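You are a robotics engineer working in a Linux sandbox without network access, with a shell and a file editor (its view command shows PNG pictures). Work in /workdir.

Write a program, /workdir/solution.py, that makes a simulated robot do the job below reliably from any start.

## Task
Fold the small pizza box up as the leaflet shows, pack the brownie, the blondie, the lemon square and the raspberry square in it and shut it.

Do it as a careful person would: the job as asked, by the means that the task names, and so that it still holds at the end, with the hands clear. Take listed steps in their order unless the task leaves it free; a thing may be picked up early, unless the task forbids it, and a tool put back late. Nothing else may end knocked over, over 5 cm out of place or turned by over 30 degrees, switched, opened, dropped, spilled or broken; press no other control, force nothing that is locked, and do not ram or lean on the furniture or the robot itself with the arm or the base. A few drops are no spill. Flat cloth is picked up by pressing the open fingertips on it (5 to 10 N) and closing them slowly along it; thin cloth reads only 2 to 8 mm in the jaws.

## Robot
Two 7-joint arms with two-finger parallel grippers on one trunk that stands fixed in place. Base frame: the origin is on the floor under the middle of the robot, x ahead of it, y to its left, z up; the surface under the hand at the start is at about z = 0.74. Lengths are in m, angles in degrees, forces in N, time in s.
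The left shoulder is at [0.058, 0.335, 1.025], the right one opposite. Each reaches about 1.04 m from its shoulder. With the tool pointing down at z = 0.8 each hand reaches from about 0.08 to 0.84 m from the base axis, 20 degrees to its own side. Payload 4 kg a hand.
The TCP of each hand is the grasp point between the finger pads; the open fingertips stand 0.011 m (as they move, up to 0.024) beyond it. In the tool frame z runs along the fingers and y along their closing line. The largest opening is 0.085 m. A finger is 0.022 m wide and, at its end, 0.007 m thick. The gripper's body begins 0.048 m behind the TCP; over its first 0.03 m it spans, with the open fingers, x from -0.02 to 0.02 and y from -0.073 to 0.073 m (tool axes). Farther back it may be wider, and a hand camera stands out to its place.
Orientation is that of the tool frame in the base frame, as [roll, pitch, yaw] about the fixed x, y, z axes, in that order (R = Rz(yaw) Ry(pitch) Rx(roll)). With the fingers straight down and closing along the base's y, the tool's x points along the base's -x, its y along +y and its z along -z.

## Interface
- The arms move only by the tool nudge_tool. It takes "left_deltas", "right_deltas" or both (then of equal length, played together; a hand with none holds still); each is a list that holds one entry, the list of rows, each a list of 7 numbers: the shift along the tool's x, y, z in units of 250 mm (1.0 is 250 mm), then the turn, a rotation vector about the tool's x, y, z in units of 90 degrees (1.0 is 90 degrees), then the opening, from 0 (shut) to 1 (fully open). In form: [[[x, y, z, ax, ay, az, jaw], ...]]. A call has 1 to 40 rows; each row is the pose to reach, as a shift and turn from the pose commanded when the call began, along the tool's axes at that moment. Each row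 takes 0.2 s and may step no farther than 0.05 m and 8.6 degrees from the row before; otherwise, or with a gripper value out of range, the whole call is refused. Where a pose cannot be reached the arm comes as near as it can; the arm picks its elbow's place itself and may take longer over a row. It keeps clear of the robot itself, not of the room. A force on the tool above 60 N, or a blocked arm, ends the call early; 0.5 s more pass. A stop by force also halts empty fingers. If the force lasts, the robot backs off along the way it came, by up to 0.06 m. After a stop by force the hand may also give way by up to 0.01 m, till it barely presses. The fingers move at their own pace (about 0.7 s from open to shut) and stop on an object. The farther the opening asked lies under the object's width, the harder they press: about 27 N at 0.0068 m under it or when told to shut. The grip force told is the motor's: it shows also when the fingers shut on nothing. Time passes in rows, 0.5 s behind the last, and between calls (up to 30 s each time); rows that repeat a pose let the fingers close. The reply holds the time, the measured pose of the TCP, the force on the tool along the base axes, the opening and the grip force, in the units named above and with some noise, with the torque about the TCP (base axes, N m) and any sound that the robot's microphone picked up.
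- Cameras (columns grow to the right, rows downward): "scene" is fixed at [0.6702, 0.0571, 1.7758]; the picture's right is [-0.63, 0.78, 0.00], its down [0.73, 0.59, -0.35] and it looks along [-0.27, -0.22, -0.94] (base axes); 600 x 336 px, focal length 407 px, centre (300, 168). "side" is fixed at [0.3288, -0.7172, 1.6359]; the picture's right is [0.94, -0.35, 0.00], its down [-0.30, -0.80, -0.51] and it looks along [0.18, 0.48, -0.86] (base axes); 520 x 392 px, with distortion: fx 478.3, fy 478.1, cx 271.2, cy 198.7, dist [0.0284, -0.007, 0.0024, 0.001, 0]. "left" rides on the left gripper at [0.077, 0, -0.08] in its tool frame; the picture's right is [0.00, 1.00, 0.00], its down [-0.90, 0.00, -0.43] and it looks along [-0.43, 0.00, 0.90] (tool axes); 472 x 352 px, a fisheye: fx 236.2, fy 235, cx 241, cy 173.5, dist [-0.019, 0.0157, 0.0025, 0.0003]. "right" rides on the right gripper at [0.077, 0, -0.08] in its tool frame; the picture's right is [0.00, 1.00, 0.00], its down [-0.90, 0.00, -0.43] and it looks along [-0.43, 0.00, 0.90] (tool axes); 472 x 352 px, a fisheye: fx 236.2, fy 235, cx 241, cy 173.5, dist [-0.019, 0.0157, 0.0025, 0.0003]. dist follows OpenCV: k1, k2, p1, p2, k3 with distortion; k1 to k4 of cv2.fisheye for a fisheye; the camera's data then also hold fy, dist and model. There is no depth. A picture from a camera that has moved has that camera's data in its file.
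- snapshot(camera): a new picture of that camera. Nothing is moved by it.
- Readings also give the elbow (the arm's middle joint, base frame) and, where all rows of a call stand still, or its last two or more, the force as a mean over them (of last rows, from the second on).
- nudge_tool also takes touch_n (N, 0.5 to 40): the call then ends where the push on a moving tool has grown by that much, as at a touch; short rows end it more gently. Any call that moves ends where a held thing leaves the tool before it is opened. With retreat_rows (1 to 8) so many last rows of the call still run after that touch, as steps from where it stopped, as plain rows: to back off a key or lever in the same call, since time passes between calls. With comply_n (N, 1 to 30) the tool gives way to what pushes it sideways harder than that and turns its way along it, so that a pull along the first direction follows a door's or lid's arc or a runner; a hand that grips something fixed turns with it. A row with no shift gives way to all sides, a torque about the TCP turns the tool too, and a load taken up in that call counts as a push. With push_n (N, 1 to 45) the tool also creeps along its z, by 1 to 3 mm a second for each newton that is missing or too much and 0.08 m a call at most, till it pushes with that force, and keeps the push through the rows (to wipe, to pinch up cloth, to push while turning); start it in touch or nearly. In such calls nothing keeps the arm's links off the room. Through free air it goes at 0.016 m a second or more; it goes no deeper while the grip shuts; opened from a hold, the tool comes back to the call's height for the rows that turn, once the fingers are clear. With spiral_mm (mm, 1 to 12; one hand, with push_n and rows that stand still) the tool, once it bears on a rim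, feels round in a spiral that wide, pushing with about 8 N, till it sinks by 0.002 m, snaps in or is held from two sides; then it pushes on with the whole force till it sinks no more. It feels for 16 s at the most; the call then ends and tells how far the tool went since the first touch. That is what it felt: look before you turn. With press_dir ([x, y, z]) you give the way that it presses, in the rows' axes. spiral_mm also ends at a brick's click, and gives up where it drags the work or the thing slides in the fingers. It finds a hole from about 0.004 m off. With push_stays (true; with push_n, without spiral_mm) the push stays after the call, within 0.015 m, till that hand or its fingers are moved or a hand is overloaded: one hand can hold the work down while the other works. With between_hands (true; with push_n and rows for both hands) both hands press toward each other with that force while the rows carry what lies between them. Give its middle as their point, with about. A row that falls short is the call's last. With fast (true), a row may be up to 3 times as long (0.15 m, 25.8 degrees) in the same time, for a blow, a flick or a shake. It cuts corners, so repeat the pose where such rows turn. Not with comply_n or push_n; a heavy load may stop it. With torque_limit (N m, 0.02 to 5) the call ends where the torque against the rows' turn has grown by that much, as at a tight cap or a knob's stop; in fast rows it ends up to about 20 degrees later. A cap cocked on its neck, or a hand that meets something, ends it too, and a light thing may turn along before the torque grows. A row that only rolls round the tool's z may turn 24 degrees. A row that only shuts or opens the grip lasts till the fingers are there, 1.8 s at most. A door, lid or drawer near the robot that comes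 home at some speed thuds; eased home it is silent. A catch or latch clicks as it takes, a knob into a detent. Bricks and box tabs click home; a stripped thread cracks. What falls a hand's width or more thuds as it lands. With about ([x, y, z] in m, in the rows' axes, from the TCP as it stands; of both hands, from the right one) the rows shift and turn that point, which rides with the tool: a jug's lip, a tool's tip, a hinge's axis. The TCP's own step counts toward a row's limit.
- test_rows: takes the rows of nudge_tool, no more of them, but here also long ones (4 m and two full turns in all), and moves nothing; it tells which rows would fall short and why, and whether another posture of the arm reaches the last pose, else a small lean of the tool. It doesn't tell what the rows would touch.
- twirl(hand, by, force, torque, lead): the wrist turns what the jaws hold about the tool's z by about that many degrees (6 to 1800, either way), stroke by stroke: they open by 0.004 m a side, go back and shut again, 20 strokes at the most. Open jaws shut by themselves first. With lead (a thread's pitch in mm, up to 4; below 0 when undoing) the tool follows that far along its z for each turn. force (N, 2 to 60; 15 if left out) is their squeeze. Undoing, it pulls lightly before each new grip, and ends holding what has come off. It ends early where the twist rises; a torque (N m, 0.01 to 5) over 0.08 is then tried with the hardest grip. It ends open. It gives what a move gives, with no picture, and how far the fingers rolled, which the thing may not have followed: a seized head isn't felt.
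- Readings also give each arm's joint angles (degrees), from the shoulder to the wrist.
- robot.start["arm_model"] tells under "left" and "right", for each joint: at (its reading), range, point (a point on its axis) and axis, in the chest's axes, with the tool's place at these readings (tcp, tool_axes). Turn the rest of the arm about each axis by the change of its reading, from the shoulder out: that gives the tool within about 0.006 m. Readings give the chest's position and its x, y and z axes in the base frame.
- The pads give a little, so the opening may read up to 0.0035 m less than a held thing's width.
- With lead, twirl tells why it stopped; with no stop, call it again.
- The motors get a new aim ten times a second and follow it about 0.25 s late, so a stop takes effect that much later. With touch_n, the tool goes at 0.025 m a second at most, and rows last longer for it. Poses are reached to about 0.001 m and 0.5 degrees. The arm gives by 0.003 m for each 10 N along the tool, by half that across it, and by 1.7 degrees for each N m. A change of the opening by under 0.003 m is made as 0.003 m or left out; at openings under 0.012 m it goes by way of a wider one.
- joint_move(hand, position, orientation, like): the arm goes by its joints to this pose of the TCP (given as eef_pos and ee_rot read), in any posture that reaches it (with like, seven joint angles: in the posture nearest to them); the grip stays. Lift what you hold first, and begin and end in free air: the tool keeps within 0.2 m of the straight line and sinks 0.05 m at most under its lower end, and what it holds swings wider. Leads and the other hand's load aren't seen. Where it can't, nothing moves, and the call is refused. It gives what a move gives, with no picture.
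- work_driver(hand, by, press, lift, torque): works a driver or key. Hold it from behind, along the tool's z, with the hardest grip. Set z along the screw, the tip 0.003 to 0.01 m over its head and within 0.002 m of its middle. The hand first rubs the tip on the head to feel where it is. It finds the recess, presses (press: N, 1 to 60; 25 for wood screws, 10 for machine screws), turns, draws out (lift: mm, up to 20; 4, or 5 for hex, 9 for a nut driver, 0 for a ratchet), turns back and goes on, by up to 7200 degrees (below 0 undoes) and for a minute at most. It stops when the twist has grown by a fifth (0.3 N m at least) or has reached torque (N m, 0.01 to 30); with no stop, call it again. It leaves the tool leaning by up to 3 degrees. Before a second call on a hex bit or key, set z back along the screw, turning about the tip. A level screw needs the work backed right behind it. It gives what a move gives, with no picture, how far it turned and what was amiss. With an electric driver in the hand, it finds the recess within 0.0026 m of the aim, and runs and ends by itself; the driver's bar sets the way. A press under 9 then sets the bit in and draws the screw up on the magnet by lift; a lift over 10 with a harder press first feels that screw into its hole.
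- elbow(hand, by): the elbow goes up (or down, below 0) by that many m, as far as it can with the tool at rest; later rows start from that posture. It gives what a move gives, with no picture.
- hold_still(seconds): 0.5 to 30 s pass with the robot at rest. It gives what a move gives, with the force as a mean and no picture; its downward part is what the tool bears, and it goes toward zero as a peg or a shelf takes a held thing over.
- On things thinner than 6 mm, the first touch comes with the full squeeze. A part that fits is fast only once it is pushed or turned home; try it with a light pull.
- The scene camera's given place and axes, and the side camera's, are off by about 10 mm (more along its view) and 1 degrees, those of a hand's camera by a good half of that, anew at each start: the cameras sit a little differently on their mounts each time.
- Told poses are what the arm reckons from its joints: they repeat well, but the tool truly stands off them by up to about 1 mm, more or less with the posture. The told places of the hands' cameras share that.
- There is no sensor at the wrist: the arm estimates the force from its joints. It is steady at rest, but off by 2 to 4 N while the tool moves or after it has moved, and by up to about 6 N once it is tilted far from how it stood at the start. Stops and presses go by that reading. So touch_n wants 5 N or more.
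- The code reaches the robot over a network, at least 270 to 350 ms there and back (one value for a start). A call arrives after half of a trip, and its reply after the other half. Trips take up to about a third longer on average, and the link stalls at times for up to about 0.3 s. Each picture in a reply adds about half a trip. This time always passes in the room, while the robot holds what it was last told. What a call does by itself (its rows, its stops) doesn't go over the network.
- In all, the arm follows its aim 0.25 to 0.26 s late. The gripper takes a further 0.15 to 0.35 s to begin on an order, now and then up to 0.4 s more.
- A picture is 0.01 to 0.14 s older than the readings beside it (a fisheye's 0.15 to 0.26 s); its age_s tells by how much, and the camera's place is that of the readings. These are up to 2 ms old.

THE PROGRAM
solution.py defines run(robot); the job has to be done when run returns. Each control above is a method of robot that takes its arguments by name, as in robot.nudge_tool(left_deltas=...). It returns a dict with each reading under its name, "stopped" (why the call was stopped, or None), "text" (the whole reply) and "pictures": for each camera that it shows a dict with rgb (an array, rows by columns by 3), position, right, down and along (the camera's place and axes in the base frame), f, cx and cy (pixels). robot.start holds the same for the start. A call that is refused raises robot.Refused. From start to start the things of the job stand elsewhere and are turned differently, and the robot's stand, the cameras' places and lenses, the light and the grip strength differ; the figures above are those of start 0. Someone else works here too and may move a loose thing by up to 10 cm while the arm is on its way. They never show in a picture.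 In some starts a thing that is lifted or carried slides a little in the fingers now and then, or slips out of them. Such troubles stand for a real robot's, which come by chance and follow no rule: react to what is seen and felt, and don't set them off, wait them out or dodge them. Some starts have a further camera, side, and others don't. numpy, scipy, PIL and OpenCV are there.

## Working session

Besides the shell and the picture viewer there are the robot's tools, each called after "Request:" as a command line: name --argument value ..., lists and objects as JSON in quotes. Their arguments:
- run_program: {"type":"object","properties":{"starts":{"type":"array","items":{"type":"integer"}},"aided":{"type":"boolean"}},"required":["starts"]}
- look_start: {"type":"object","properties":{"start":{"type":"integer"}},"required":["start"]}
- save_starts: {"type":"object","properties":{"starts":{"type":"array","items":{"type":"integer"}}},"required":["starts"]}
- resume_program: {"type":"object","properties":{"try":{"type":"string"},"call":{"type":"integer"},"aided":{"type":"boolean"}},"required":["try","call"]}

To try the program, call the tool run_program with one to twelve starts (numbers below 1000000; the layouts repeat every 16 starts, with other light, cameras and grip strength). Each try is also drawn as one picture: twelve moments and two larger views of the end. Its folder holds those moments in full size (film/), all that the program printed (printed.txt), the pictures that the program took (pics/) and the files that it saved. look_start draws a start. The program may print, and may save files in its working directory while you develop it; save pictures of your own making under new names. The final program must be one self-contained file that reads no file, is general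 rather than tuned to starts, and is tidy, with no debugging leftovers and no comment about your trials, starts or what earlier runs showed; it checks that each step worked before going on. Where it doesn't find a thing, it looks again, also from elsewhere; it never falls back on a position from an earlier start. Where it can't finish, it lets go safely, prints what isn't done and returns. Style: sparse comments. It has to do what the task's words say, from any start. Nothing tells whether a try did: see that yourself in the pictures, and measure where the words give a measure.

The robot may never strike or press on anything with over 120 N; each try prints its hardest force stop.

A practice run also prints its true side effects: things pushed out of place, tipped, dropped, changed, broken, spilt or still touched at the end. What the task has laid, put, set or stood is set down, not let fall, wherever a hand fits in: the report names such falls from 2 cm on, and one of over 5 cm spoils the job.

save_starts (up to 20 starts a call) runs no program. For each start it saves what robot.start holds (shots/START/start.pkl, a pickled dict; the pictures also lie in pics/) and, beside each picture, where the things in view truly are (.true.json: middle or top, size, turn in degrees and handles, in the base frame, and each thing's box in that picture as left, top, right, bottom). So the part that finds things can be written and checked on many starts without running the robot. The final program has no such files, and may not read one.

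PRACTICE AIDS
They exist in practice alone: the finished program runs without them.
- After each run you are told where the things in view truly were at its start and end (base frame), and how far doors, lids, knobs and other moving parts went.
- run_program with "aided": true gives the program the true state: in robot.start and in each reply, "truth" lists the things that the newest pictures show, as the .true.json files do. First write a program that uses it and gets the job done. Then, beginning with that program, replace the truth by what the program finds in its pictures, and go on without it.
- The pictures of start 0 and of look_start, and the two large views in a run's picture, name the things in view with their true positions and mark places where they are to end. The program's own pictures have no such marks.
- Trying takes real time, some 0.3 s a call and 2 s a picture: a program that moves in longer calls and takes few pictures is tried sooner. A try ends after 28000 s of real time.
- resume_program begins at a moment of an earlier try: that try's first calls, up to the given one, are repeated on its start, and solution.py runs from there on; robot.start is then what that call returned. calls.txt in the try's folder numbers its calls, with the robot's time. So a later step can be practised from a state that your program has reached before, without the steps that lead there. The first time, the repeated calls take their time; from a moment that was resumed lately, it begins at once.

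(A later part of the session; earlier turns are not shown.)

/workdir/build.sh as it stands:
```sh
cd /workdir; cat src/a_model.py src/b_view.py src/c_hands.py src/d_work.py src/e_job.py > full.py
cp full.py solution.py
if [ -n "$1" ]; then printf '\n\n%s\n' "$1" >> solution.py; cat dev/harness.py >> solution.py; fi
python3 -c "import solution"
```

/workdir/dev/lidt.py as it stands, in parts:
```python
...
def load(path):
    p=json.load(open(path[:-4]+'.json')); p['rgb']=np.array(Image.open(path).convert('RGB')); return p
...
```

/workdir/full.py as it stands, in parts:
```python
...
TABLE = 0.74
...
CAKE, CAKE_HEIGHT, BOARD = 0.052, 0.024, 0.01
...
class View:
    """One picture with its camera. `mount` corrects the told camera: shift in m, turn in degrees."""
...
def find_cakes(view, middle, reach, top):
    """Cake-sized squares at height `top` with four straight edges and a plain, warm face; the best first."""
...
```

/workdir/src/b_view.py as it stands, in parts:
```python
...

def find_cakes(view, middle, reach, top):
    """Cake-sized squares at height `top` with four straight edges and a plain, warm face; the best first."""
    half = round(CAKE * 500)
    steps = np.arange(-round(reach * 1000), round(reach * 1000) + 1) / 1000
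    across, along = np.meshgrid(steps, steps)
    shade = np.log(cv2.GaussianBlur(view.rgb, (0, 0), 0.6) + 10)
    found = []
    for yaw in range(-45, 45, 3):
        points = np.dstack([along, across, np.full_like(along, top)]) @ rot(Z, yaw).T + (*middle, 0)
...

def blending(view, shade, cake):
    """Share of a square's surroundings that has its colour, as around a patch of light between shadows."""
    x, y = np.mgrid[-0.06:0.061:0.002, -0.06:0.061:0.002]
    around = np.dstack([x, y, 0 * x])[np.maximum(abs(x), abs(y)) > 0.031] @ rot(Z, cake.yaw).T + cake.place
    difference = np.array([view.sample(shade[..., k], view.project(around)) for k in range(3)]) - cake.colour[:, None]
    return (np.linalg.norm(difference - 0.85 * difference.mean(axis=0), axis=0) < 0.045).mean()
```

```bash
cd /workdir; cat src/e_job.py
```

```text
# How the idle hand holds the card down: hand, spot, heading, lean away from the working hand.
HOLD_FOR_NEAR_SIDE = 'right', (0.04, 0), -30, (12, -24)
HOLD_FOR_FAR_SIDE = 'left', (-0.035, 0), -180, (-4, 24)
HOLD_FOR_FRONT = 'right', (0, -0.048), 0, (0, -25)
HOLD_FOR_LID = 'left', (0, -0.222), -90, (0, 38)
HOLD_FOR_BACK = 'right', (0, -0.168), -90, (0, -15)
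FINGER = 0.007
GRIPS = 0.057, 0.0534, 0.0498, 0.0462  # openings; closing in small steps leaves no dent
GRIP_HEIGHT = 0.006  # of the fingertips over a cake's foot
CARRY = 0.084  # of the fingertips over the table; a cake that slides down in them still clears the walls
SPOTS = [(0.035, -0.035), (-0.035, -0.035), (0.035, 0.031), (-0.035, 0.031)]


def arc(angle):
    return np.array([cosd(angle), sind(angle)])


def inner_wall_point(wall, curl, distance):
    """(y, z) on the inner wall's outer face; `curl` is the angle of both upper creases together."""
    return ((WALL, CARD / 2) + RISE * arc(wall) + RIM * arc(wall + curl / 2) + distance * arc(wall + curl)
            + CARD / 2 * arc(wall + curl - 90))


class Job(Bench):
    def __init__(self, robot):
        super().__init__(robot)
        self.laid = set()  # the spots on which a cake was set down

    def work(self, hand, path, pushes, **options):
        """Moves the working hand while the holding hand braces against its pushes."""
        self.hands.move(**{hand: path, self.holder: [self.bracing(push) for push in pushes]}, **options)

    def press_edge(self, hand, edge, push):
        """Slides the finger along the table against an edge, and corrects the box's place by where it stops."""
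        out = rot(Z, self.state['yaw']) @ push / np.linalg.norm(push)
        clear = shifted(edge, out * 0.006)
        self.hands.go(hand, shifted(clear, Z * 0.005))
        self.work(hand, [self.pressed(hand, clear, Z * 7), self.pressed(hand, edge, push + Z * 7)], [0 * Z, -push],
                  step=0.004)
        error = (self.hands.measured(hand)[0] - edge.position) @ out
        if abs(error) > 0.007:
            raise Setback('the finger missed the edge')
        self.state.update(x=self.state['x'] + error * out[0], y=self.state['y'] + error * out[1])
        self.work(hand, [self.pressed(hand, shifted(edge, out * error), push + Z * 4)], [-push], step=0.004)

    def fold(self, name, hand, crease, out, length, heading, lean, over, grip):
        """Raises a panel by friction on its edge, then bends it on to `over` and waits for the crease to set.

        The finger's whole width has to bear on the edge at first, so the hand takes its `lean` only on the way up.
        """
        hands, out = self.hands, np.r_[out, 0.0]
        slant = self.slant(hand, np.r_[crease, 0] + out * (length + FINGER))

        def at(r, z, angle):
            share = np.interp(angle, (40, 90), (0, 1))
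            return self.resting(np.r_[crease, z] + out * (r + FINGER), heading, (slant * (1 - share), lean * share))

        def rising(angle):
            share = np.interp(angle, (32, 80), (1, 0)) * flat
            force = grip * share * (out * (1 + sind(angle) / 4) + Z * sind(angle) / 3)
            return self.pressed(hand, at(*arc(angle) * (length - 0.009 * (1 - share)), angle), force), -force

        def bending(angle):
            radius = length - 0.012 + 0.014 * (name in WINGS.values()) * np.interp(angle, (125, 165), (0, 1))
            r, z = arc(angle) * (radius, min(radius, length)) + CARD / 2 * (arc(angle - 90) + (0, 1))
            return self.pose(np.r_[crease, z] + out * (r + FINGER), heading, (0, lean))

        flat = self.state.get(name, 0) < 30
        start = 0 if flat else self.state[name]
        r, z = arc(start) * length + (0.006, 0 if flat else -0.012)
        hands.travel(**{hand: at(r, max(z, 0) + 0.025, start)})
        self.look()
        if flat:
            self.press_edge(hand, at(length, 0, 0), out * grip)
            self.work(hand, *zip(*map(rising, range(4, 33, 4))), step=0.004)
            if hands.load(hand) @ rot(Z, self.state['yaw']) @ out < 4:
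                raise Setback(f'the finger slipped off the {name}')
        else:
            hands.go(hand, at(r, z, start), step=0.01)
        self.work(hand, *zip(*map(rising, np.linspace(min(max(start, 40), 90), 90, 6))), step=0.006)
        self.state[name] = 85
        if self.measure(name, [self.view(hand) for hand in HANDS], range(0, 106, 5)) < 55:
            raise Setback(f'the {name} fell back')
        hands.go(hand, [bending(angle) for angle in np.linspace(95, over, 10)], step=0.008)
        hands.wait(9)
        hands.go(hand, [bending(angle) for angle in np.linspace(over, 70, 7)] + [at(length * 0.45, 0.07, 90)], step=0.015)

    def side(self, s, attempt):
        hand, heading = ('left', 90) if s < 0 else ('right', -90)
        self.hold(*(HOLD_FOR_NEAR_SIDE if s < 0 else HOLD_FOR_FAR_SIDE))
        self.fold(SIDES[s], hand, (s * SIDE, 0), (s, 0), SIDE_LENGTH, heading, 0, 174, 20 + 3 * attempt)
        self.state.update({SIDES[s]: 90, EARS[s, 1]: -45, EARS[s, -1]: -45})
        self.hands.travel(**{hand: self.pose((s * 0.02, -s * 0.05, 0.1), heading)}, height=0.07)
        if self.measure(SIDES[s], [self.view(hand)], range(0, 116, 3)) < 80:
            raise Setback(f'the {SIDES[s]} is not up')

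    def ear(self, s, t, attempt):
        """An ear digs into the flat wall under it if its side leans in, so the side is eased out and the push kept low."""
        hands = self.hands
        hand, heading = ('left', 90) if t > 0 else ('right', -90)
        self.hold(*(HOLD_FOR_FRONT if t > 0 else HOLD_FOR_FAR_SIDE))

        def finger(point):
            return self.pose(point, heading, (self.slant(hand, point), 0))

        def at(angle, z=0.015):
            along, behind = np.array([[-sind(angle), cosd(angle), 0], [cosd(angle), sind(angle), 0]]) * (s, t, 0)
            return finger((s * SIDE, t * EAR, z) + along * np.interp(angle, (45, 120), (0.049, 0.036))
                          + behind * (CARD / 2 + np.abs(behind) @ (0.01, 0.011, 0)))

        if self.state[SIDES[s]] > 85:
            inside = [finger((s * (SIDE - gap), t * 0.064, z)) for gap, z in [(0.032, 0.07), (0.032, 0.036), (0, 0.036)]]
            hands.travel(**{hand: inside[0]}, height=0.07)
            hands.go(hand, inside[1:] + inside[1::-1], step=0.012)
            self.state[SIDES[s]] = 83
        hands.travel(**{hand: at(-70, 0.07)}, height=0.07)
        self.look()
        hands.go(hand, [at(-70), at(-45)], step=0.012)
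        if not hands.go(hand, [at(angle) for angle in range(-30, 61, 15)], step=0.012, touch_n=12):
            raise Setback(f'the {EARS[s, t]} jammed')
        hands.go(hand, [at(angle, 0.015 + (angle - 60) / 13000) for angle in np.linspace(75, 152, 7)], step=0.012)
        hands.wait(9)
        hands.go(hand, [at(angle, 0.022) for angle in np.linspace(152, 70, 6)] + [at(70, 0.08)], step=0.015, rest=1)
        self.state[EARS[s, t]] = 90
        if self.measure(EARS[s, t], [self.view(hand)], [*range(-60, 11, 5), 90]) < 45:
            raise Setback(f'the {EARS[s, t]} is not in')

    def square_sides(self):
        """Nudges the sides upright, which lowers the ears so that the wall's top can come down on them."""
        for s in SIDES:
            def at(gap, z=0.036):
                return self.pose((s * (SIDE + CARD / 2 + FINGER + gap), 0.05, z), 90)

            self.hands.travel(left=at(0.018, 0.07), height=0.1)
            self.hands.move(left=[at(0.018), at(-0.006), at(0.01)], step=0.005)
            self.state[SIDES[s]] = 91

    def curl_front(self, attempt):
        """Lifts the front's edge, stands the front wall up and curls the inner wall over the ears."""
        hands, edge = self.hands, WALL + RISE + RIM + INNER_LENGTH

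        def at(y, z):
            return self.pose((0, y + FINGER, z), -180)

        hands.travel(left=at(edge + 0.006, 0.025))
        self.look()
        push = Y * (19 + 3 * attempt)
        self.press_edge('left', at(edge, 0), push)
        path = [self.pressed('left', at(*(0.146, 0) + arc(angle) * (edge - 0.146)), push @ Y * np.r_[0, arc(min(angle, 40))])
                for angle in range(8, 57, 8)]
        self.work('left', path, [-push], step=0.003, rest=15)
        if hands.load('left')[1] < 3:
            raise Setback('the finger slipped off the front edge')
        self.work('left', [at(edge - 0.005, 0.03), at(edge + 0.006, 0.015), at(edge + 0.005, 0.002)], [0 * Y], step=0.012)
        stages = [(0, 16, 1), (6, 28, 4), (15, 42, 4), (35, 52, 4), (60, 55, 3), (90, 55, 2), (93, 80, 0), (93, 100, 0),
                  (93, 115, 0), (93, 130, 0)]
        self.work('left', [at(*inner_wall_point(wall, curl, 0.036) - (deeper / 1000, 0)) for wall, curl, deeper in stages],
                  [-push, -push / 2, 0 * Y], step=0.005)
        hands.wait(8)
        back = [at(*inner_wall_point(wall, curl, 0.036)) for wall, curl in [(90, 100), (80, 75), (55, 60)]]
        hands.move(left=back + [at(0.15, 0.1)], step=0.012)
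        self.state.update({'front wall': 47, 'wall top': 17, 'inner wall': 61})

    def lock_front(self):
        """Pinches the inner wall against the front wall and presses on their top till the tabs click home."""
        hands = self.hands

        def jaws(outer, inner):
            gap = np.subtract(inner, outer)
            turn = pointing(-180, (0, np.degrees(np.arctan2(gap[1], -gap[0])))) @ rot(Y, -24)
            return tip_at(self.point((-0.015, *np.add(outer, inner) / 2)), rot(Z, self.state['yaw']) @ turn, np.hypot(*gap))

        def wide(wall):
            outer = (WALL, CARD / 2) + 0.04 * arc(wall) + CARD / 2 * arc(wall - 90)
            return outer, outer + 0.084 * arc(130)

        def pinch(opening):
            return jaws((EAR + 0.005, 0.014), (EAR - 0.005, 0.014))._replace(opening=opening)

        def back_out(reason):
            hands.move(left=(approach + raising + closing)[::-1], step=0.008, turn=5)
            self.state.update({'front wall': 52, 'wall top': 25, 'inner wall': 75})
            raise Setback(reason)

        raising = [jaws(*wide(wall)) for wall in (35, 45, 60, 75, 90)]
        approach = [shifted(raising[0], (0, 0.03, 0.06)), shifted(raising[0], (0, 0.025, 0.015))]
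        stages = [((WALL - 0.0005, z), inner_wall_point(92, curl, distance)) for curl, z, distance in
                  [(60, 0.04, 0.033), (100, 0.037, 0.033), (120, 0.03, 0.034), (130, 0.026, 0.035), (140, 0.022, 0.036),
                   (155, 0.017, 0.037), (168, 0.015, 0.037), (180, 0.014, 0.037)]]
        closing = [jaws(*points) for points in
                   [*np.linspace(wide(90), stages[0], 7)[1:], np.mean(stages[:2], axis=0), *stages[1:]]]
        hands.travel(left=approach[0])
        self.look()
        hands.move(left=[approach[1], raising[0]])
        hands.move(left=raising, step=0.008)
        clicks = hands.clicks
        for pose in closing:  # the jaws go first: if they lag, the inner finger slides off the wall's end
            hands.move(left=[hands.aim['left']._replace(opening=pose.opening), pose], step=0.004, turn=3)
            if hands.reply['left_grip_width'] > pose.opening + 0.014:
                back_out('the inner wall jammed between the jaws')
        for _ in range(5):
            hands.move(left=pinch(0), rest=12)
            gap = hands.reply['left_grip_width']
            hands.move(left=pinch(gap + 0.002), rest=4)
            if gap < 0.0135:
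                break
        self.holder = None
        top = self.pose((0.06, 0.087, 0.056), -90)
        hands.travel(right=shifted(top, Z * 0.02), height=0.08)
        hands.move(right=top, step=0.004)
        for force in (38, 42, 46, 50, 52, 52, 52, 52):
            hands.move(right=self.pressed('right', top, Z * force), step=0.004)
            hands.move(left=pinch(0), rest=4)
            hands.move(left=pinch(0.0075), rest=4)
            hands.move(left=self.pressed('left', shifted(pinch(0.0075), -Z * 0.004), Z * 28), step=0.003, rest=2)
            hands.move(left=[pinch(0.0075), pinch(0.0105)], rest=4)
            if hands.clicks > clicks:
                break
        hands.move(right=[top, shifted(top, Z * 0.04)], step=0.012)
        self.park('right')
        if hands.clicks == clicks:
            back_out('the tabs did not click')
        hands.move(left=pinch(0.04), rest=3)
        hands.travel(left=self.pose((0, 0.08, 0.14), -90, opening=0.04))

    def front(self, attempt):
        self.hold(*HOLD_FOR_FRONT)
        if self.state.get('front wall', 0) < 30:
            self.curl_front(attempt)
        self.square_sides()
        self.lock_front()
        locked = ['front wall', 'wall top', 'inner wall', EARS[1, 1], EARS[-1, 1], *SIDES.values()]
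        self.state.update(dict.fromkeys(locked, 90))
        if self.measure('front wall', [self.view('left')], range(30, 91, 3)) < 78:
            raise Setback('the front wall is not locked')
        self.state.update(dict.fromkeys(locked, 90))
        self.fixed.update(locked)

    def around_holder(self):
        self.hands.travel(right=self.pose((0, -0.37, 0.12), -90, (0, -18)))

    def wing(self, s, attempt):
        finger = s * (WING + WING_LENGTH + FINGER), -0.226, 0
        if self.margin(self.point(finger)) < 0.018:
            self.slide()
        hand, spot, heading, (_, lean) = HOLD_FOR_LID
        self.hold(hand, spot, heading, (round(self.slant('right', finger)), lean))
        self.fold(WINGS[s], 'right', (s * WING, -0.226), (s, 0), WING_LENGTH, -90, -21, 168, 21 + 2 * attempt)
        self.around_holder()
        self.state[WINGS[s]] = 101
        if self.measure(WINGS[s], [self.view(hand) for hand in HANDS], range(0, 131, 3)) < 94:
            raise Setback(f'the {WINGS[s]} is not up')

    def flap(self, attempt):
        """The flap is left springy, so that it catches behind the front wall."""
        self.hold(*HOLD_FOR_LID)
        self.fold('flap', 'right', (0, -FLAP), (0, -1), FLAP_LENGTH, 0, 0, 112, 20 + 3 * attempt)
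        self.hands.travel(right=self.pose((0, -0.37, 0.12), -90))
        self.state['flap'] = 65
        if self.measure('flap', [self.view(hand) for hand in HANDS], range(0, 121, 3)) < 50:
            raise Setback('the flap is not up')

    def back_wall(self, attempt):
        """Bends the back wall's crease by tipping the tray up while the lid is held, and lays the tray down again."""
        hands, lean = self.hands, 35
        self.hold(*HOLD_FOR_BACK)

        def at(angle, preload):
            normal, tangent, width = arc(angle), arc(angle + 90), arc(180 - lean)
            along = 0.031 - 0.011 * (width @ tangent) if width @ normal < 0 else 0.009 + 0.011 * (width @ tangent)
            y, z = (-WALL, CARD / 2) + normal * (0.1845 - preload + 0.011 * abs(width @ normal)) + tangent * along
            return self.pose((0, y, z), -90, (0, lean))

        preload = 0.008 + 0.003 * attempt
        hands.travel(left=at(0, -0.015), height=0.09)
        self.look()
        self.work('left', [at(0, preload)], [-12 * Y], step=0.005)
        self.work('left', [at(angle, preload - angle / 30000) for angle in range(5, 91, 5)],
                  [-12 * Y * cosd(angle) for angle in range(5, 91, 5)], step=0.02)
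        hands.wait(9)
        lowering = [at(angle, 0.005) for angle in range(80, -1, -10)] + [at(0, 0), at(0, -0.01)]
        rising = [self.pose((0, *(-WALL, 0.005) + 0.0765 * arc(180 - angle)), -90, (0, 0.4 * angle - 15))
                  for angle in range(0, 71, 14)]
        hands.move(left=lowering, right=[hands.aim['right']] * 6 + rising, step=0.048)
        self.holder = None
        hands.travel(left=self.pose((0, 0.05, 0.14), -90), right=self.pose((0, -0.3, 0.22), -90), height=0.2)
        self.state.update({'back wall': 20, 'lid': -3})
        if self.measure('back wall', [self.view(hand) for hand in HANDS], range(0, 61, 2)) < 6:
            raise Setback('the back wall was not bent')

    def draw_back(self):
        """Takes the folded box by its front wall and draws it to its goal, if it has been moved off it."""
        def pinch(opening, z=0.036):
            return self.pose((0, EAR, z), 0, opening=opening)

        if not self.astray(3.5):
            return
        self.park('right')
        self.hands.travel(left=pinch(0.035, 0.09))
        self.look('left')
        if not self.hands.move(left=[pinch(0.035, 0.09), pinch(0.035)], step=0.012, touch_n=8):
            raise Setback('a finger met the front wall')
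        self.hands.move(left=pinch(0.008), rest=6)
        self.state.update(zip(PLACE, self.goal))
        self.hands.move(left=pinch(0.008), step=0.012, turn=2, rest=1)
        self.hands.move(left=pinch(0.035), rest=4)
        self.hands.move(left=pinch(0.035, 0.12), step=0.02, rest=1)
        self.look('left')
        if self.astray(3.5):
            raise Setback('the box could not be drawn back')

    def in_box(self, place):
        return np.abs(self.inside(place)[:2]).max() < SIDE

    def cakes_near(self, middle, reach):
        """Cakes in the left hand's view, each at the height of what it lies on: box, bare table or board."""
        view, cakes = self.view('left'), []
        ring = np.c_[0.042 * arc(np.arange(0, 360, 15)).T, np.full(24, -CAKE_HEIGHT)]

        def ground(place):
            if self.in_box(place):
                return CARD
            return 0 if view.sample(view.table, view.project(place + ring), 0).mean() > 0.55 else BOARD

        for cake in find_cakes(view, middle, reach, TABLE + BOARD + CAKE_HEIGHT):
            height = ground(cake.place)
            if height == BOARD:
                cakes.append(cake)
            else:
                cakes += find_cakes(view, cake.place[:2], 0.055, TABLE + height + CAKE_HEIGHT)[:1]
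        return [cake for cake in cakes if self.margin(cake.place) > 0]

    def spot_of(self, cake, slack=0.013):
        return next((spot for spot in self.laid if np.abs(self.inside(cake.place)[:2] - spot).max() < slack), None)

    def look_in_box(self):
        """The spots that are still free, and the cakes that lie in the box but not where they were set down."""
        self.hands.travel(left=self.pose((0, 0.05, 0.14), -90, opening=0.06))
        view = self.view('left')
        self.refit([view])
        cakes = find_cakes(view, self.point((0, 0, 0))[:2], 0.115, TABLE + CARD + CAKE_HEIGHT)
        cakes = [cake for cake in cakes if np.abs(self.inside(cake.place)[:2]).max() < 0.07]
        taken = [self.spot_of(cake) for cake in cakes]
        return [spot for spot in SPOTS if spot not in taken], [cake for cake in cakes if not self.spot_of(cake)]

    def loose_cakes(self):
        """Looks over the table, from further places if need be, for cakes that are not yet packed."""
        for x, y in ((0.48, 0.24), (0.48, 0.05), (0.4, 0.4), (0.45, -0.15), (0.35, 0.1), (0.56, 0.3)):
            self.hands.travel(left=above(x, y, 0.28, -90), height=0.2)
            cakes = [cake for cake in self.cakes_near((x + 0.03, y), 0.27) if not self.spot_of(cake)]
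            if cakes:
                return cakes
        raise Setback('no cake was found')

    def room(self, cake, heading, cakes):
        """How free the places of both fingers beside a cake are of other cakes and of the box's walls."""
        gaps = [0.02]
        for side in (-0.04, 0.04):
            finger = cake.place + rot(Z, heading) @ Y * side
            gaps.append(abs((np.abs(self.inside(finger)[:2]) - (SIDE, EAR)).max()) - 0.008)
            gaps += [np.abs((finger - other.place) @ rot(Z, other.yaw))[:2].max() - CAKE / 2 - 0.008
                     for other in cakes if other is not cake]
        return min(gaps)

    def pick(self, cakes):
        """Takes the cake with the most room around it, looking again from close by till it lies still."""
        hands, choices = self.hands, cakes
        for _ in range(5):
            cake, heading = max(((cake, cake.yaw + quarter) for cake in choices for quarter in (-90, 0)),
                                key=lambda choice: self.room(*choice, cakes) - abs(choice[1] + 90) * 2e-5)
            if np.linalg.norm((hands.aim['left'].position - cake.place)[:2]) < 0.008 and choices is not cakes:
                break
            hands.travel(left=tip_at(np.r_[cake.place[:2], TABLE + CARRY], pointing(heading), 0.066), height=CARRY)
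            cakes = self.cakes_near(cake.place[:2], 0.15)
            choices = sorted((other for other in cakes if not self.spot_of(other, 0.007)),
                             key=lambda other: np.linalg.norm(other.place - cake.place))[:1]
            if not choices:
                raise Setback('the cake is gone')
        wide = 0.06 if self.in_box(cake.place) else 0.066
        grip = tip_at(cake.place + Z * (GRIP_HEIGHT - CAKE_HEIGHT), pointing(heading), wide)
        hands.move(left=tip_at(np.r_[cake.place[:2], TABLE + CARRY], pointing(heading), wide))
        if not hands.move(left=[shifted(grip, Z * 0.025), grip], step=0.01, touch_n=6):
            raise Setback('a finger met something beside the cake')
        for opening in GRIPS:
            hands.move(left=grip._replace(opening=opening), rest=4)
        if not self.holds_cake():
            raise Setback('the cake was not gripped')
        return hands.aim['left']

    def holds_cake(self):
        for _ in range(4):
            if self.hands.reply['left_gripper_force'] > 0.45:
                return True
            self.hands.wait(0.5)
        return False

    def carry(self, goal):
        """Takes the cake to above `goal`, low over the table and higher only near the box."""
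        start, path = self.hands.aim['left'], []
        spin = Rotation.from_matrix(start.turn.T @ goal.turn).as_rotvec(degrees=True)
        for share in np.linspace(0, 1, 2 + int(np.linalg.norm(goal.position - start.position) / 0.025)):
            place = start.position + (goal.position - start.position) * share
            x, y, _ = self.inside(place)
            height = CARRY if abs(x) < 0.15 and y < 0.15 else CARRY - 0.02
            path.append(tip_at(np.r_[place[:2], TABLE + height], start.turn @ rot(spin, share), start.opening))
        self.hands.move(left=path, step=0.03, rest=1)

    def set_down(self, pose):
        self.hands.move(left=shifted(pose, Z * 0.022), step=0.02)
        self.hands.move(left=pose, step=0.004)
        self.hands.move(left=pose._replace(opening=0.058), rest=3)

    def pack(self, count, attempt):
        self.park('right')
        self.draw_back()
        free, astray = self.look_in_box()
        if len(SPOTS) - len(free) >= count:
            return
        grip = self.pick(astray or self.loose_cakes())
        lookout, goal = (self.pose((free[0][0], y, CARD + GRIP_HEIGHT), -90, opening=grip.opening)
                         for y in (SPOTS[0][1], free[0][1]))
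        try:
            self.carry(lookout)
            if not self.holds_cake():
                raise Setback('the cake slipped out of the fingers')
            view = self.view('left')
            view.hide(self.hands.aim['left'].position + list(product((-0.04, 0.04), (-0.034, 0.034), (-0.044, 0.01))))
            if fit([view], self.state, {'x': 0.002, 'y': 0.002}, (6, 6))[1] < 0.6:
                raise Setback('the box is not where it was')
            self.carry(goal)
        except Setback:
            if self.holds_cake():
                self.carry(grip)
                self.set_down(grip)
            raise
        self.set_down(goal)
        self.laid.add(free[0])
        if len(SPOTS) - len(self.look_in_box()[0]) < count:
            raise Setback('the cake is not in its place')

    def close_lid(self):
        """The right hand swings back wall and lid over, then spans them while the left tucks the flap in."""
        hands = self.hands

        def on_lid(wall, slope, distance):
            return (-WALL, CARD / 2) + RISE * arc(180 - wall) + distance * arc(180 - slope) + CARD / 2 * arc(270 - slope)

        def at(y, z, lean=-30, opening=0.0):
            return self.pose((0, y, z), 0, (0, lean), opening, (0, -opening / 2 - FINGER))

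        def span(gape, slack=-0.001):
            y, z = on_lid(90, 180 - gape, 0.072)
            return at(y, z, -gape - 10, (y + WALL + CARD / 2 + slack) / cosd(gape + 10) - FINGER)

        def tuck(y, z, lean=20):
            return self.pose((0, y, z), -90, (0, lean), offset=(0.011, 0))

        hands.travel(left=tuck(0.11, 0.07, 35), right=at(-0.36, 0.05), height=0.15)
        self.look()
        hands.move(left=tuck(0.096, 0.03, 35), right=at(-0.36, 0.025), step=0.02)
        hands.move(right=[at(-0.295, 0.025)] + [at(*on_lid(angle, angle, 0.16)) for angle in range(15, 91, 15)]
                   + [at(*on_lid(90, 110, 0.155))], step=0.025)
        hands.move(left=[tuck(0.11, 0.05, 30), tuck(0.14, 0.09)])
        stages = [(120, 0.13, 0.02), (130, 0.11, 0.05), (140, 0.09, 0.082), (150, 0.075, 0.082), (160, 0.072, 0.082)]
        hands.move(right=[at(*on_lid(90, slope, distance), -30, opening) for slope, distance, opening in stages], step=0.015)
        hands.move(right=span(17), step=0.005, rest=3)
        hands.move(left=[tuck(0.112, 0.088), tuck(0.097, 0.082), tuck(0.085, 0.074), tuck(0.066, 0.07)], step=0.005)
        for gape, y, z in [(14, 0.067, 0.064), (11, 0.07, 0.062), (8, 0.074, 0.062)]:
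            hands.move(left=tuck(y, z), right=span(gape), step=0.004)
        hands.move(left=[tuck(0.11, 0.07), tuck(0.12, 0.1)], step=0.01)
        hands.move(right=[span(gape) for gape in (4, 0, -4)], step=0.004)
        top = self.resting((0, 0.065, RISE + CARD), -90, (0, 20))
        hands.move(left=[shifted(top, Z * 0.04), top, self.pressed('left', top, Z * 10)], step=0.008)
        hands.wait(10)
        hands.move(right=[span(0, 0.008), span(12, 0.008)], step=0.004, rest=2)
        hands.move(left=[top, shifted(top, Z * 0.03)], step=0.004)
        self.state.update({'back wall': 90, 'lid': 90, 'flap': 90})

    def shut(self, attempt):
        self.draw_back()
        self.close_lid()
        self.hands.travel(left=self.pose((0, 0.06, 0.2), 90, opening=0.085),
                          right=self.pose((0, -0.14, 0.26), -90, opening=0.085), height=0.2)
        self.hands.wait(10)
        if self.look() < 0.88 or self.state['back wall'] + self.state['lid'] < 170:
            raise Setback('the lid is not shut')

    def steps(self):
        return ([('find the box', lambda attempt: self.survey()), ('slide it into place', lambda attempt: self.slide())]
                + [(SIDES[s], partial(self.side, s)) for s in (-1, 1)]
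                + [(EARS[s, t], partial(self.ear, s, t)) for s, t in ((1, -1), (-1, -1), (-1, 1), (1, 1))]
                + [('front wall', self.front)]
                + [(WINGS[s], partial(self.wing, s)) for s in (1, -1)]
                + [('flap', self.flap), ('back wall', self.back_wall)]
                + [(f'cake {count}', partial(self.pack, count)) for count in (1, 2, 3, 4)]
                + [('shut the lid', self.shut)])


def succeeds(job, name, step):
    for attempt in range(4):
        try:
            if attempt and job.goal is not None:
                job.regroup(name)
            step(attempt)
            return True
        except Setback as reason:
            print(f'{name}: {reason}')
    return False


def run(robot):
    job = Job(robot)
    steps = job.steps()
    while steps and succeeds(job, *steps[0]):
        steps.pop(0)
    with suppress(Setback):
        job.withdraw()
    print('Not done: ' + ', '.join(name for name, _ in steps) if steps else 'The box is folded, packed and shut.')
```

```bash
cd /workdir; sed -i 's/^GRIPS = 0.057, 0.0534, 0.0498, 0.0462/GRIPS = 0.055, 0.0512, 0.0478/' src/e_job.py; sh build.sh; cp solution.py pure_071a.py; grep -n "CAKE_HEIGHT =\|BOARD =\|CAKE =\|CAKE, \|^TABLE" src/*.py | head; cat dev/lidt.py | head -40; ls runs/070_start305/pics | tail -30; cat runs/070_start305/printed.txt
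```

```text
src/a_model.py:15:TABLE = 0.74
src/a_model.py:22:CAKE, CAKE_HEIGHT, BOARD = 0.052, 0.024, 0.01
exec(open('/workdir/dev/vt.py').read())
import os,re
from PIL import Image
def load(path):
    p=json.load(open(path[:-4]+'.json')); p['rgb']=np.array(Image.open(path).convert('RGB')); return p
SHUT={**dict.fromkeys(PANELS,90),'base':0,'far wing':101,'near wing':101}
443_right.json
443_right.png
445_right.json
445_right.png
450_left.json
450_left.png
452_left.json
452_left.png
454_left.json
454_left.png
459_right.json
459_right.png
461_right.json
461_right.png
465_left.json
465_left.png
467_left.json
467_left.png
469_left.json
469_left.png
475_right.json
475_right.png
477_right.json
477_right.png
481_left.json
481_left.png
483_left.json
483_left.png
485_left.json
485_left.png
front wall: the inner wall jammed between the jaws
cake 1: a finger met something beside the cake
cake 1: the cake slipped out of the fingers
cake 3: the cake is gone
cake 3: the cake is gone
cake 3: the cake is gone
cake 3: the cake is gone
Not done: cake 3, cake 4, shut the lid
```

```bash
cd /workdir; cat dev/pp.py; grep -n "def view" -A22 src/*.py; grep -n "^class View" -A40 src/b_view.py
```

```text
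import sys,glob,json,cv2,numpy as np
d=sys.argv[1]; lo,hi=int(sys.argv[2]),int(sys.argv[3]); nc=int(sys.argv[4]); sc=float(sys.argv[5]); name=sys.argv[6] if len(sys.argv)>6 else 'a'
ims=[]
for f in sorted(glob.glob(f'/workdir/runs/{d}/pics/*.png')):
    b=f.split('/')[-1]; n=int(b.split('_')[0])
    if lo<=n<=hi and ('left' in b or 'right' in b):
        im=cv2.resize(cv2.imread(f),None,fx=sc,fy=sc,interpolation=cv2.INTER_CUBIC); p=json.load(open(f[:-4]+'.json'))
        cv2.putText(im,b[:-4]+' '+str(np.round(p['position'],2).tolist()),(4,16),0,0.5,(0,255,255),2); ims.append(im)
while len(ims)%nc: ims.append(ims[0]*0)
cv2.imwrite(f'/workdir/pics/{name}.png',np.vstack([np.hstack(ims[i:i+nc]) for i in range(0,len(ims),nc)]))
src/d_work.py:48:    def view(self, hand):
src/d_work.py-49-        return View(self.hands.call('snapshot', camera=hand)['pictures'][hand], hand, self.mounts[hand])
src/d_work.py-50-
src/d_work.py-51-    def refit(self, views, spans=(14, 9, 5, 3, 3)):
src/d_work.py-52-        """Fits the box's place and loose creases to the views, and returns the share of edges that agree."""
src/d_work.py-53-        folded = {name: 10 if name in EARS.values() else 4 for name in PANELS
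src/d_work.py-54-                  if self.state.get(name) and name not in self.fixed}
src/d_work.py-55-        state, share = fit(views, self.state, {**PLACE, **folded}, spans)
src/d_work.py-56-        if share < 0.6:
src/d_work.py-57-            raise Setback('the box is not where it was')
src/d_work.py-58-        self.state = state
src/d_work.py-59-        return share
src/d_work.py-60-
src/d_work.py-61-    def look(self, *hands):
src/d_work.py-62-        return self.refit([self.view(hand) for hand in hands or HANDS])
src/d_work.py-63-
src/d_work.py-64-    def measure(self, name, views, angles):
src/d_work.py-65-        self.state[name] = crease_angle(views, self.state, name, angles)
src/d_work.py-66-        with suppress(Setback):
src/d_work.py-67-            self.refit(views)
src/d_work.py-68-        return self.state[name]
src/d_work.py-69-
src/d_work.py-70-    def survey(self):
4:class View:
5-    """One picture with its camera. `mount` corrects the told camera: shift in m, turn in degrees."""
6-
7-    def __init__(self, picture, name, mount):
8-        self.picture, self.name, self.mount = picture, name, mount
9-        self.rgb = np.asarray(picture['rgb'], np.float32)
10-        self.axes = np.array([picture[k] for k in ('right', 'down', 'along')], float)
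11-        smooth = cv2.GaussianBlur(self.rgb, (0, 0), 0.7) + 6
12-        warmth, lit = np.log(smooth[..., 0] / smooth[..., 2]), smooth.max(axis=2) > 50
13-        cold, warm = np.clip(np.percentile(warmth[lit], [6, 94]), (-0.7, 0.35), (-0.25, 0.8))
14-        self.level = (warmth - cold) / (warm - cold)
15-        self.level[~lit] = np.minimum(self.level[~lit], 0.72)
16-        self.table = self.level < 0.27
17-        self.card = self.level > 0.73
18-
19-    def camera(self, mount=None):
20-        mount = self.mount if mount is None else mount
21-        axes = Rotation.from_rotvec(np.radians(mount[3:])).as_matrix() @ self.axes
22-        return np.array(self.picture['position']) + mount[:3] @ self.axes, axes
23-
24-    def project(self, points, mount=None):
25-        lens = self.picture
26-        position, axes = self.camera(mount)
27-        x, y, z = np.moveaxis((points - position) @ axes.T, -1, 0)
28-        r = np.maximum(np.hypot(x, y), 1e-9)
29-        if lens.get('model') == 'fisheye':
30-            angle = np.arctan2(r, z)
31-            inside = np.minimum(angle, 1.3)
32-            scale = angle * np.polyval([*lens['dist'][::-1], 1], inside ** 2) / r
33-        else:
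34-            scale = 1 / np.maximum(z, 1e-3)
35-        return np.stack([lens['cx'] - 0.5 + lens['f'] * x * scale,
36-                         lens['cy'] - 0.5 + lens.get('fy', lens['f']) * y * scale], axis=-1)
37-
38-    def sample(self, image, pixels, outside=np.nan):
39-        return map_coordinates(image.astype(np.float32), [pixels[..., 1], pixels[..., 0]], order=1, cval=outside)
40-
41-    def hide(self, points):
42-        """Leaves out the part of the picture that these points span."""
43-        cv2.fillConvexPoly(self.level, cv2.convexHull(np.round(self.project(points)).astype(np.int32)), np.nan)
44-
```

```bash
cd /workdir; cat > dev/stack.py <<'EOF'
exec(open('/workdir/dev/lidt.py').read())
import glob,sys
from multiprocessing import Pool
def job(f):
    p=load(f); v=View(p,'left',np.zeros(6))
    pos=np.array(p['position']); al=np.array(p['along'])
    mid=(pos+al*(pos[2]-0.775)/-al[2])[:2]
    out=[]
    for h in (1,2):
        cs=find_cakes(v,mid,0.14,TABLE+BOARD+h*CAKE_HEIGHT)
        out.append([(round(c.score,2),np.round(c.place[:2],3).tolist()) for c in cs])
    return f[-12:],np.round(pos,2).tolist(),out
fs=[f for f in sorted(glob.glob('runs/070_start305/pics/*left.png')) if 395<=int(os.path.basename(f)[:3])<=470]
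with Pool(8) as P:
    for r in P.map(job,fs): print(r[0],r[1],'\n   1:',r[2][0],'\n   2:',r[2][1])
EOF
time python3 dev/stack.py; python3 dev/pp.py 070_start305 385 456 5 0.7
```

```text
403_left.png [0.52, -0.26, 0.93] 
   1: [] 
   2: []
409_left.png [0.49, -0.17, 0.98] 
   1: [(0.64, [0.526, -0.185])] 
   2: [(0.41, [0.523, -0.183])]
412_left.png [0.49, -0.17, 0.98] 
   1: [(0.64, [0.526, -0.185])] 
   2: [(0.39, [0.524, -0.183])]
414_left.png [0.48, 0.16, 1.1] 
   1: [] 
   2: []
416_left.png [0.7, 0.17, 0.92] 
   1: [(0.48, [0.621, 0.179])] 
   2: [(0.36, [0.635, 0.177])]
424_left.png [0.45, -0.26, 0.92] 
   1: [(0.47, [0.531, -0.181])] 
   2: [(0.41, [0.52, -0.196])]
431_left.png [0.49, -0.17, 0.98] 
   1: [(0.69, [0.452, -0.188]), (0.62, [0.526, -0.185])] 
   2: [(0.4, [0.518, -0.184]), (0.4, [0.457, -0.187])]
434_left.png [0.49, -0.17, 0.98] 
   1: [(0.67, [0.452, -0.187]), (0.63, [0.525, -0.186])] 
   2: [(0.43, [0.523, -0.182]), (0.37, [0.457, -0.187])]
436_left.png [0.48, 0.16, 1.1] 
   1: [] 
   2: []
438_left.png [0.53, 0.07, 0.92] 
   1: [] 
   2: []
450_left.png [0.49, -0.17, 0.98] 
   1: [(0.68, [0.452, -0.188]), (0.63, [0.526, -0.185])] 
   2: [(0.41, [0.524, -0.183]), (0.4, [0.456, -0.187])]
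452_left.png [0.48, 0.16, 1.1] 
   1: [] 
   2: []
454_left.png [0.53, 0.07, 0.92] 
   1: [] 
   2: []
465_left.png [0.49, -0.17, 0.98] 
   1: [(0.67, [0.452, -0.187]), (0.62, [0.525, -0.185])] 
   2: [(0.42, [0.456, -0.185]), (0.38, [0.52, -0.183])]
467_left.png [0.48, 0.16, 1.1] 
   1: [] 
   2: []
469_left.png [0.53, 0.07, 0.92] 
   1: [] 
   2: []
real	0m12.557s
user	0m17.223s
sys	0m1.792s
```

View /workdir/pics/a.png

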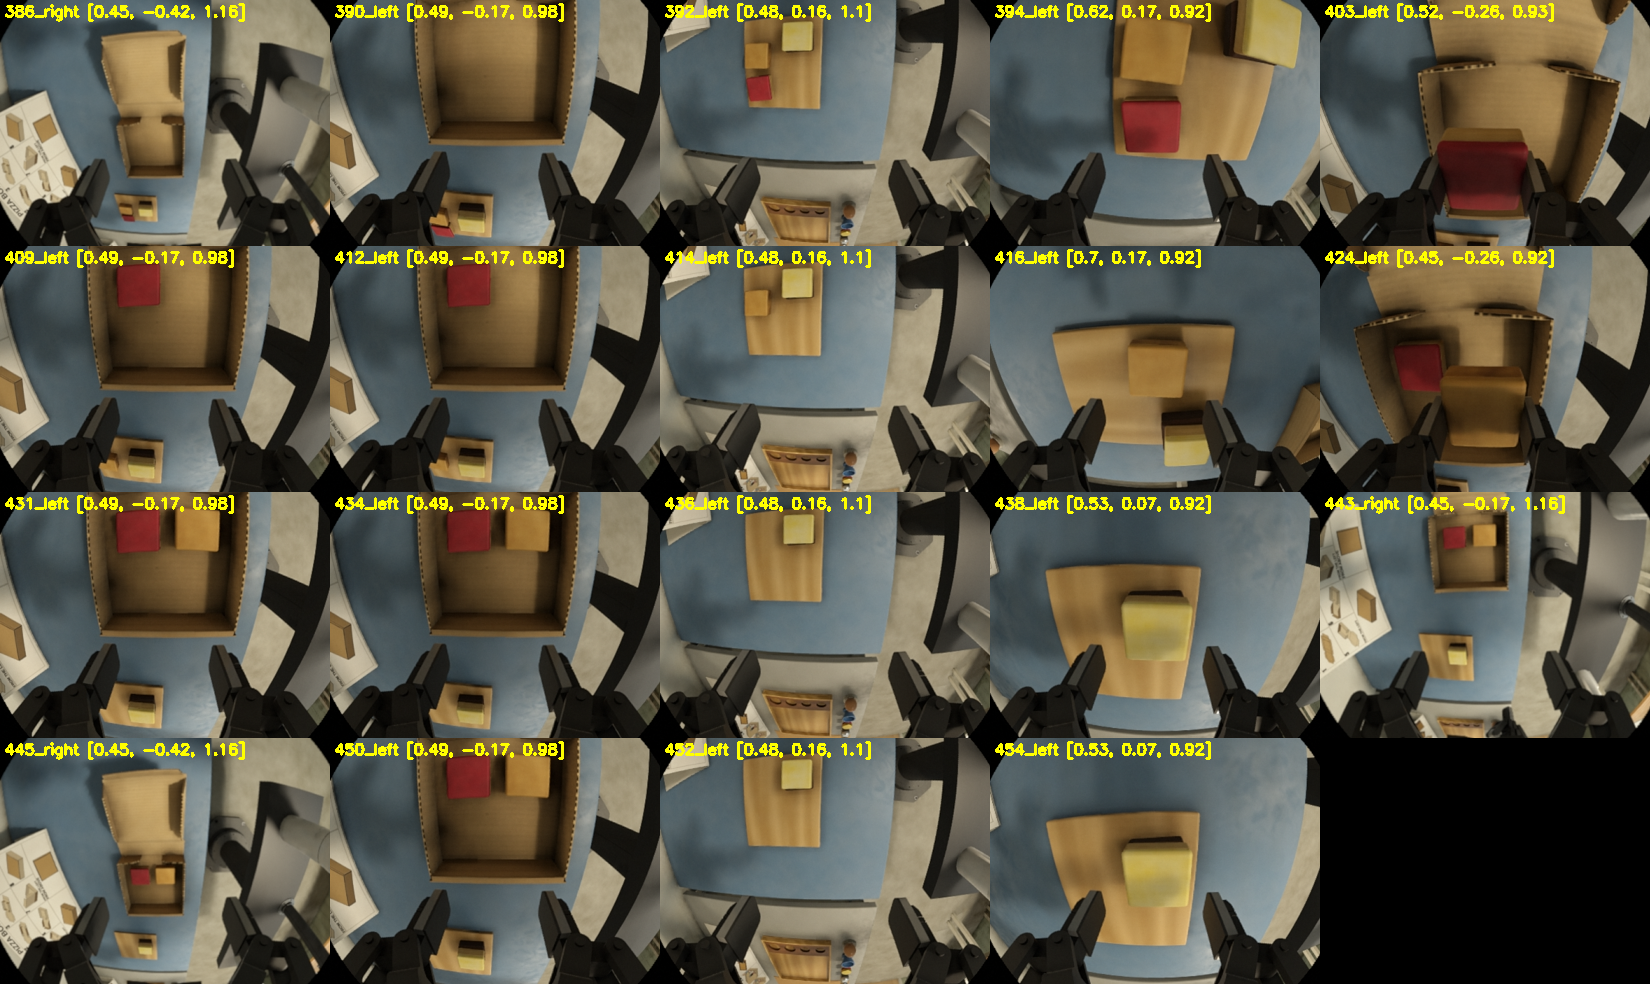

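```bash
cd /workdir; cat > dev/stack.py <<'EOF'
exec(open('/workdir/dev/lidt.py').read())
import glob,sys,inspect
from multiprocessing import Pool
src=open('src/b_view.py').read()
s=src[src.index('def find_cakes'):src.index('def blending')].replace('def find_cakes','def fc2').replace('0.36','0.15')
exec(s)
def job(a):
    f,top=a
    p=load(f); v=View(p,'left',np.zeros(6))
    shade = np.log(cv2.GaussianBlur(v.rgb, (0, 0), 0.6) + 10)
    cs=fc2(v,(0.46,0.12),0.14,top)
    return f[-12:],top,[(round(c.score,2),np.round(c.place[:2],3).tolist(),c.yaw,round(blending(v,shade,c),3)) for c in cs[:2]]
fs=[(f'runs/070_start305/pics/{n}_left.png',t) for n in (436,438) for t in (0.774,0.786,0.792,0.798,0.804,0.81)]
with Pool(8) as P:
    for r in P.map(job,fs): print(r)
EOF
time python3 dev/stack.py; grep -n -i "lemon\|brownie" runs/070_start305/*.txt | head
```

```text
('436_left.png', 0.774, [(0.44, [0.541, 0.138], -3, np.float64(0.0))])
('436_left.png', 0.786, [(0.57, [0.537, 0.139], -3, np.float64(0.0))])
('436_left.png', 0.792, [(0.65, [0.536, 0.139], -3, np.float64(0.0))])
('436_left.png', 0.798, [(0.7, [0.535, 0.14], -3, np.float64(0.0))])
('436_left.png', 0.804, [(0.73, [0.534, 0.14], -3, np.float64(0.0))])
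('436_left.png', 0.81, [(0.73, [0.533, 0.14], -3, np.float64(0.0))])
('438_left.png', 0.774, [])
('438_left.png', 0.786, [(0.3, [0.541, 0.149], -3, np.float64(0.021))])
('438_left.png', 0.792, [(0.33, [0.539, 0.148], 0, np.float64(0.008))])
('438_left.png', 0.798, [(0.33, [0.537, 0.144], 0, np.float64(0.001))])
('438_left.png', 0.804, [(0.39, [0.536, 0.146], -3, np.float64(0.0))])
('438_left.png', 0.81, [(0.48, [0.535, 0.142], 0, np.float64(0.0)), (0.33, [0.373, 0.201], 0, np.float64(0.246))])
real	0m4.517s
user	0m7.341s
sys	0m0.909s
```

```bash
cd /workdir; cat dev/lid2.py | head -30; grep -n "def survey" -A36 src/d_work.py; grep -n "def calibrate" -A25 src/*.py
```

```text
exec(open('/workdir/dev/lidt.py').read())
import sys
from multiprocessing import Pool
PLACE = {'x': 0.01, 'y': 0.01, 'yaw': 3}
END={208:(.442,-.192,-1),209:(.483,-.14,1),210:(.373,-.202,-3),212:(.451,-.18,-4),213:(.433,-.2,-7),214:(.457,-.17,-1),215:(.452,-.161,-3),218:(.494,-.124,-2),219:(.421,-.167,-3),221:(.505,-.12,3),223:(.444,-.15,-2)}
def one(n):
    fs=[f for f in sorted(glob.glob(f'/workdir/runs/067_start{n}/pics/*.png')) if not os.path.basename(f).startswith('000')]
    m={h:np.zeros(6) for h in HANDS}
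    V=lambda f:(lambda h:View(load(f),h,m[h]))('left' if 'left' in f else 'right')
    views=[V(f) for f in fs[:8]]
    st=search(views[:3],{},range(-180,180,4))
    st,sh=fit(views,st,PLACE,(20,14,10,6,4,3,3),HANDS)
    views=[V(f) for f in fs[-2:]]
    st={**SHUT,**dict(zip(PLACE,END[n]))}; st['y']+=.006
    st,share=fit(views,st,{**PLACE,'lid':4,'back wall':4,'flap':4},(14,9,5,3,3))
    ims=[draw(v,st,0.8,4,f'{n} {share:.2f}') for v in views[1:]]
    return f'{n} survey {sh:.2f} share {share:.2f} lid {st["lid"]:.0f} bw {st["back wall"]:.0f} meas {crease_angle(views,st,"lid",range(74,95,2))}',ims
with Pool(4) as p: R=p.map(one,list(END))
for t,_ in R: print(t)
sheet([i for _,ims in R for i in ims],4)
70:    def survey(self):
71-        """Finds the blank, calibrates both hand cameras on it and maps the free table."""
72-        hands = self.hands
73-        hands.ready()
74-        views = [self.view(hand) for hand in HANDS]
75-        hands.travel(right=above(0.42, -0.2, 0.36, -90))
76-        views.append(self.view('right'))
77-        self.state = search(views, {}, range(-180, 180, 4))
78-        x, y, _ = self.point((0, -0.08, 0))
79-        x, y = np.clip(x, 0.36, 0.56), np.clip(y, -0.35, 0)
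80-        tour = [('right', above(x - 0.06, y, 0.18, 0)), ('right', above(0.42, y - 0.1, 0.36, 90)),
81-                ('left', above(0.42, y + 0.1, 0.36, 90)), ('left', above(x - 0.06, y + 0.05, 0.18, 0)),
82-                ('left', above(x, y + 0.12, 0.2, -90))]
83-        for hand, pose in tour:
84-            hands.travel(**{'right': above(0.4, y - 0.3, 0.3, -90), hand: pose})
85-            views.append(self.view(hand))
86-        for mount in self.mounts.values():
87-            mount[:] = 0
88-        self.state, share = fit(views, self.state, PLACE, (20, 14, 10, 6, 4, 3, 3), HANDS)
89-        if share < 0.85:
90-            raise Setback('the flat box was not found')
91-        self.map_table(views)
92-
93-    def map_table(self, views):
94-        small = np.ones((3, 3), np.uint8)
95-        bare = cv2.morphologyEx((seen_as(views, 'table') > 0.5).astype(np.uint8), cv2.MORPH_OPEN, small)
96-        blank = cv2.dilate(footprint(self.state), small)
97-        _, labels, sizes, _ = cv2.connectedComponentsWithStats(bare | cv2.dilate(blank, small))
98-        bare &= labels == 1 + sizes[1:, cv2.CC_STAT_AREA].argmax()
99-        table = cv2.fillConvexPoly(np.zeros_like(bare), cv2.convexHull(cv2.findNonZero(bare)), 1)
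100-        free = cv2.morphologyEx(bare | blank, cv2.MORPH_CLOSE, small) & table
101-        taken = cv2.erode(table, small, iterations=3) & (1 - free)
102-        self.inland, self.clearance = (cv2.distanceTransform(mask, cv2.DIST_L2, 5) * CELL for mask in (table, 1 - taken))
103-
104-        # The room that the flat blank and the fingers around it need.
105-        x, y = np.meshgrid(np.arange(-40, 41) * CELL, np.arange(-80, 81) * CELL, indexing='ij')
106-        room = (x > -0.158) & (x < 0.175) & (y > -0.385) & (y < 0.16) | (abs(x) < 0.095) & (y > 0) & (y < 0.24)
```

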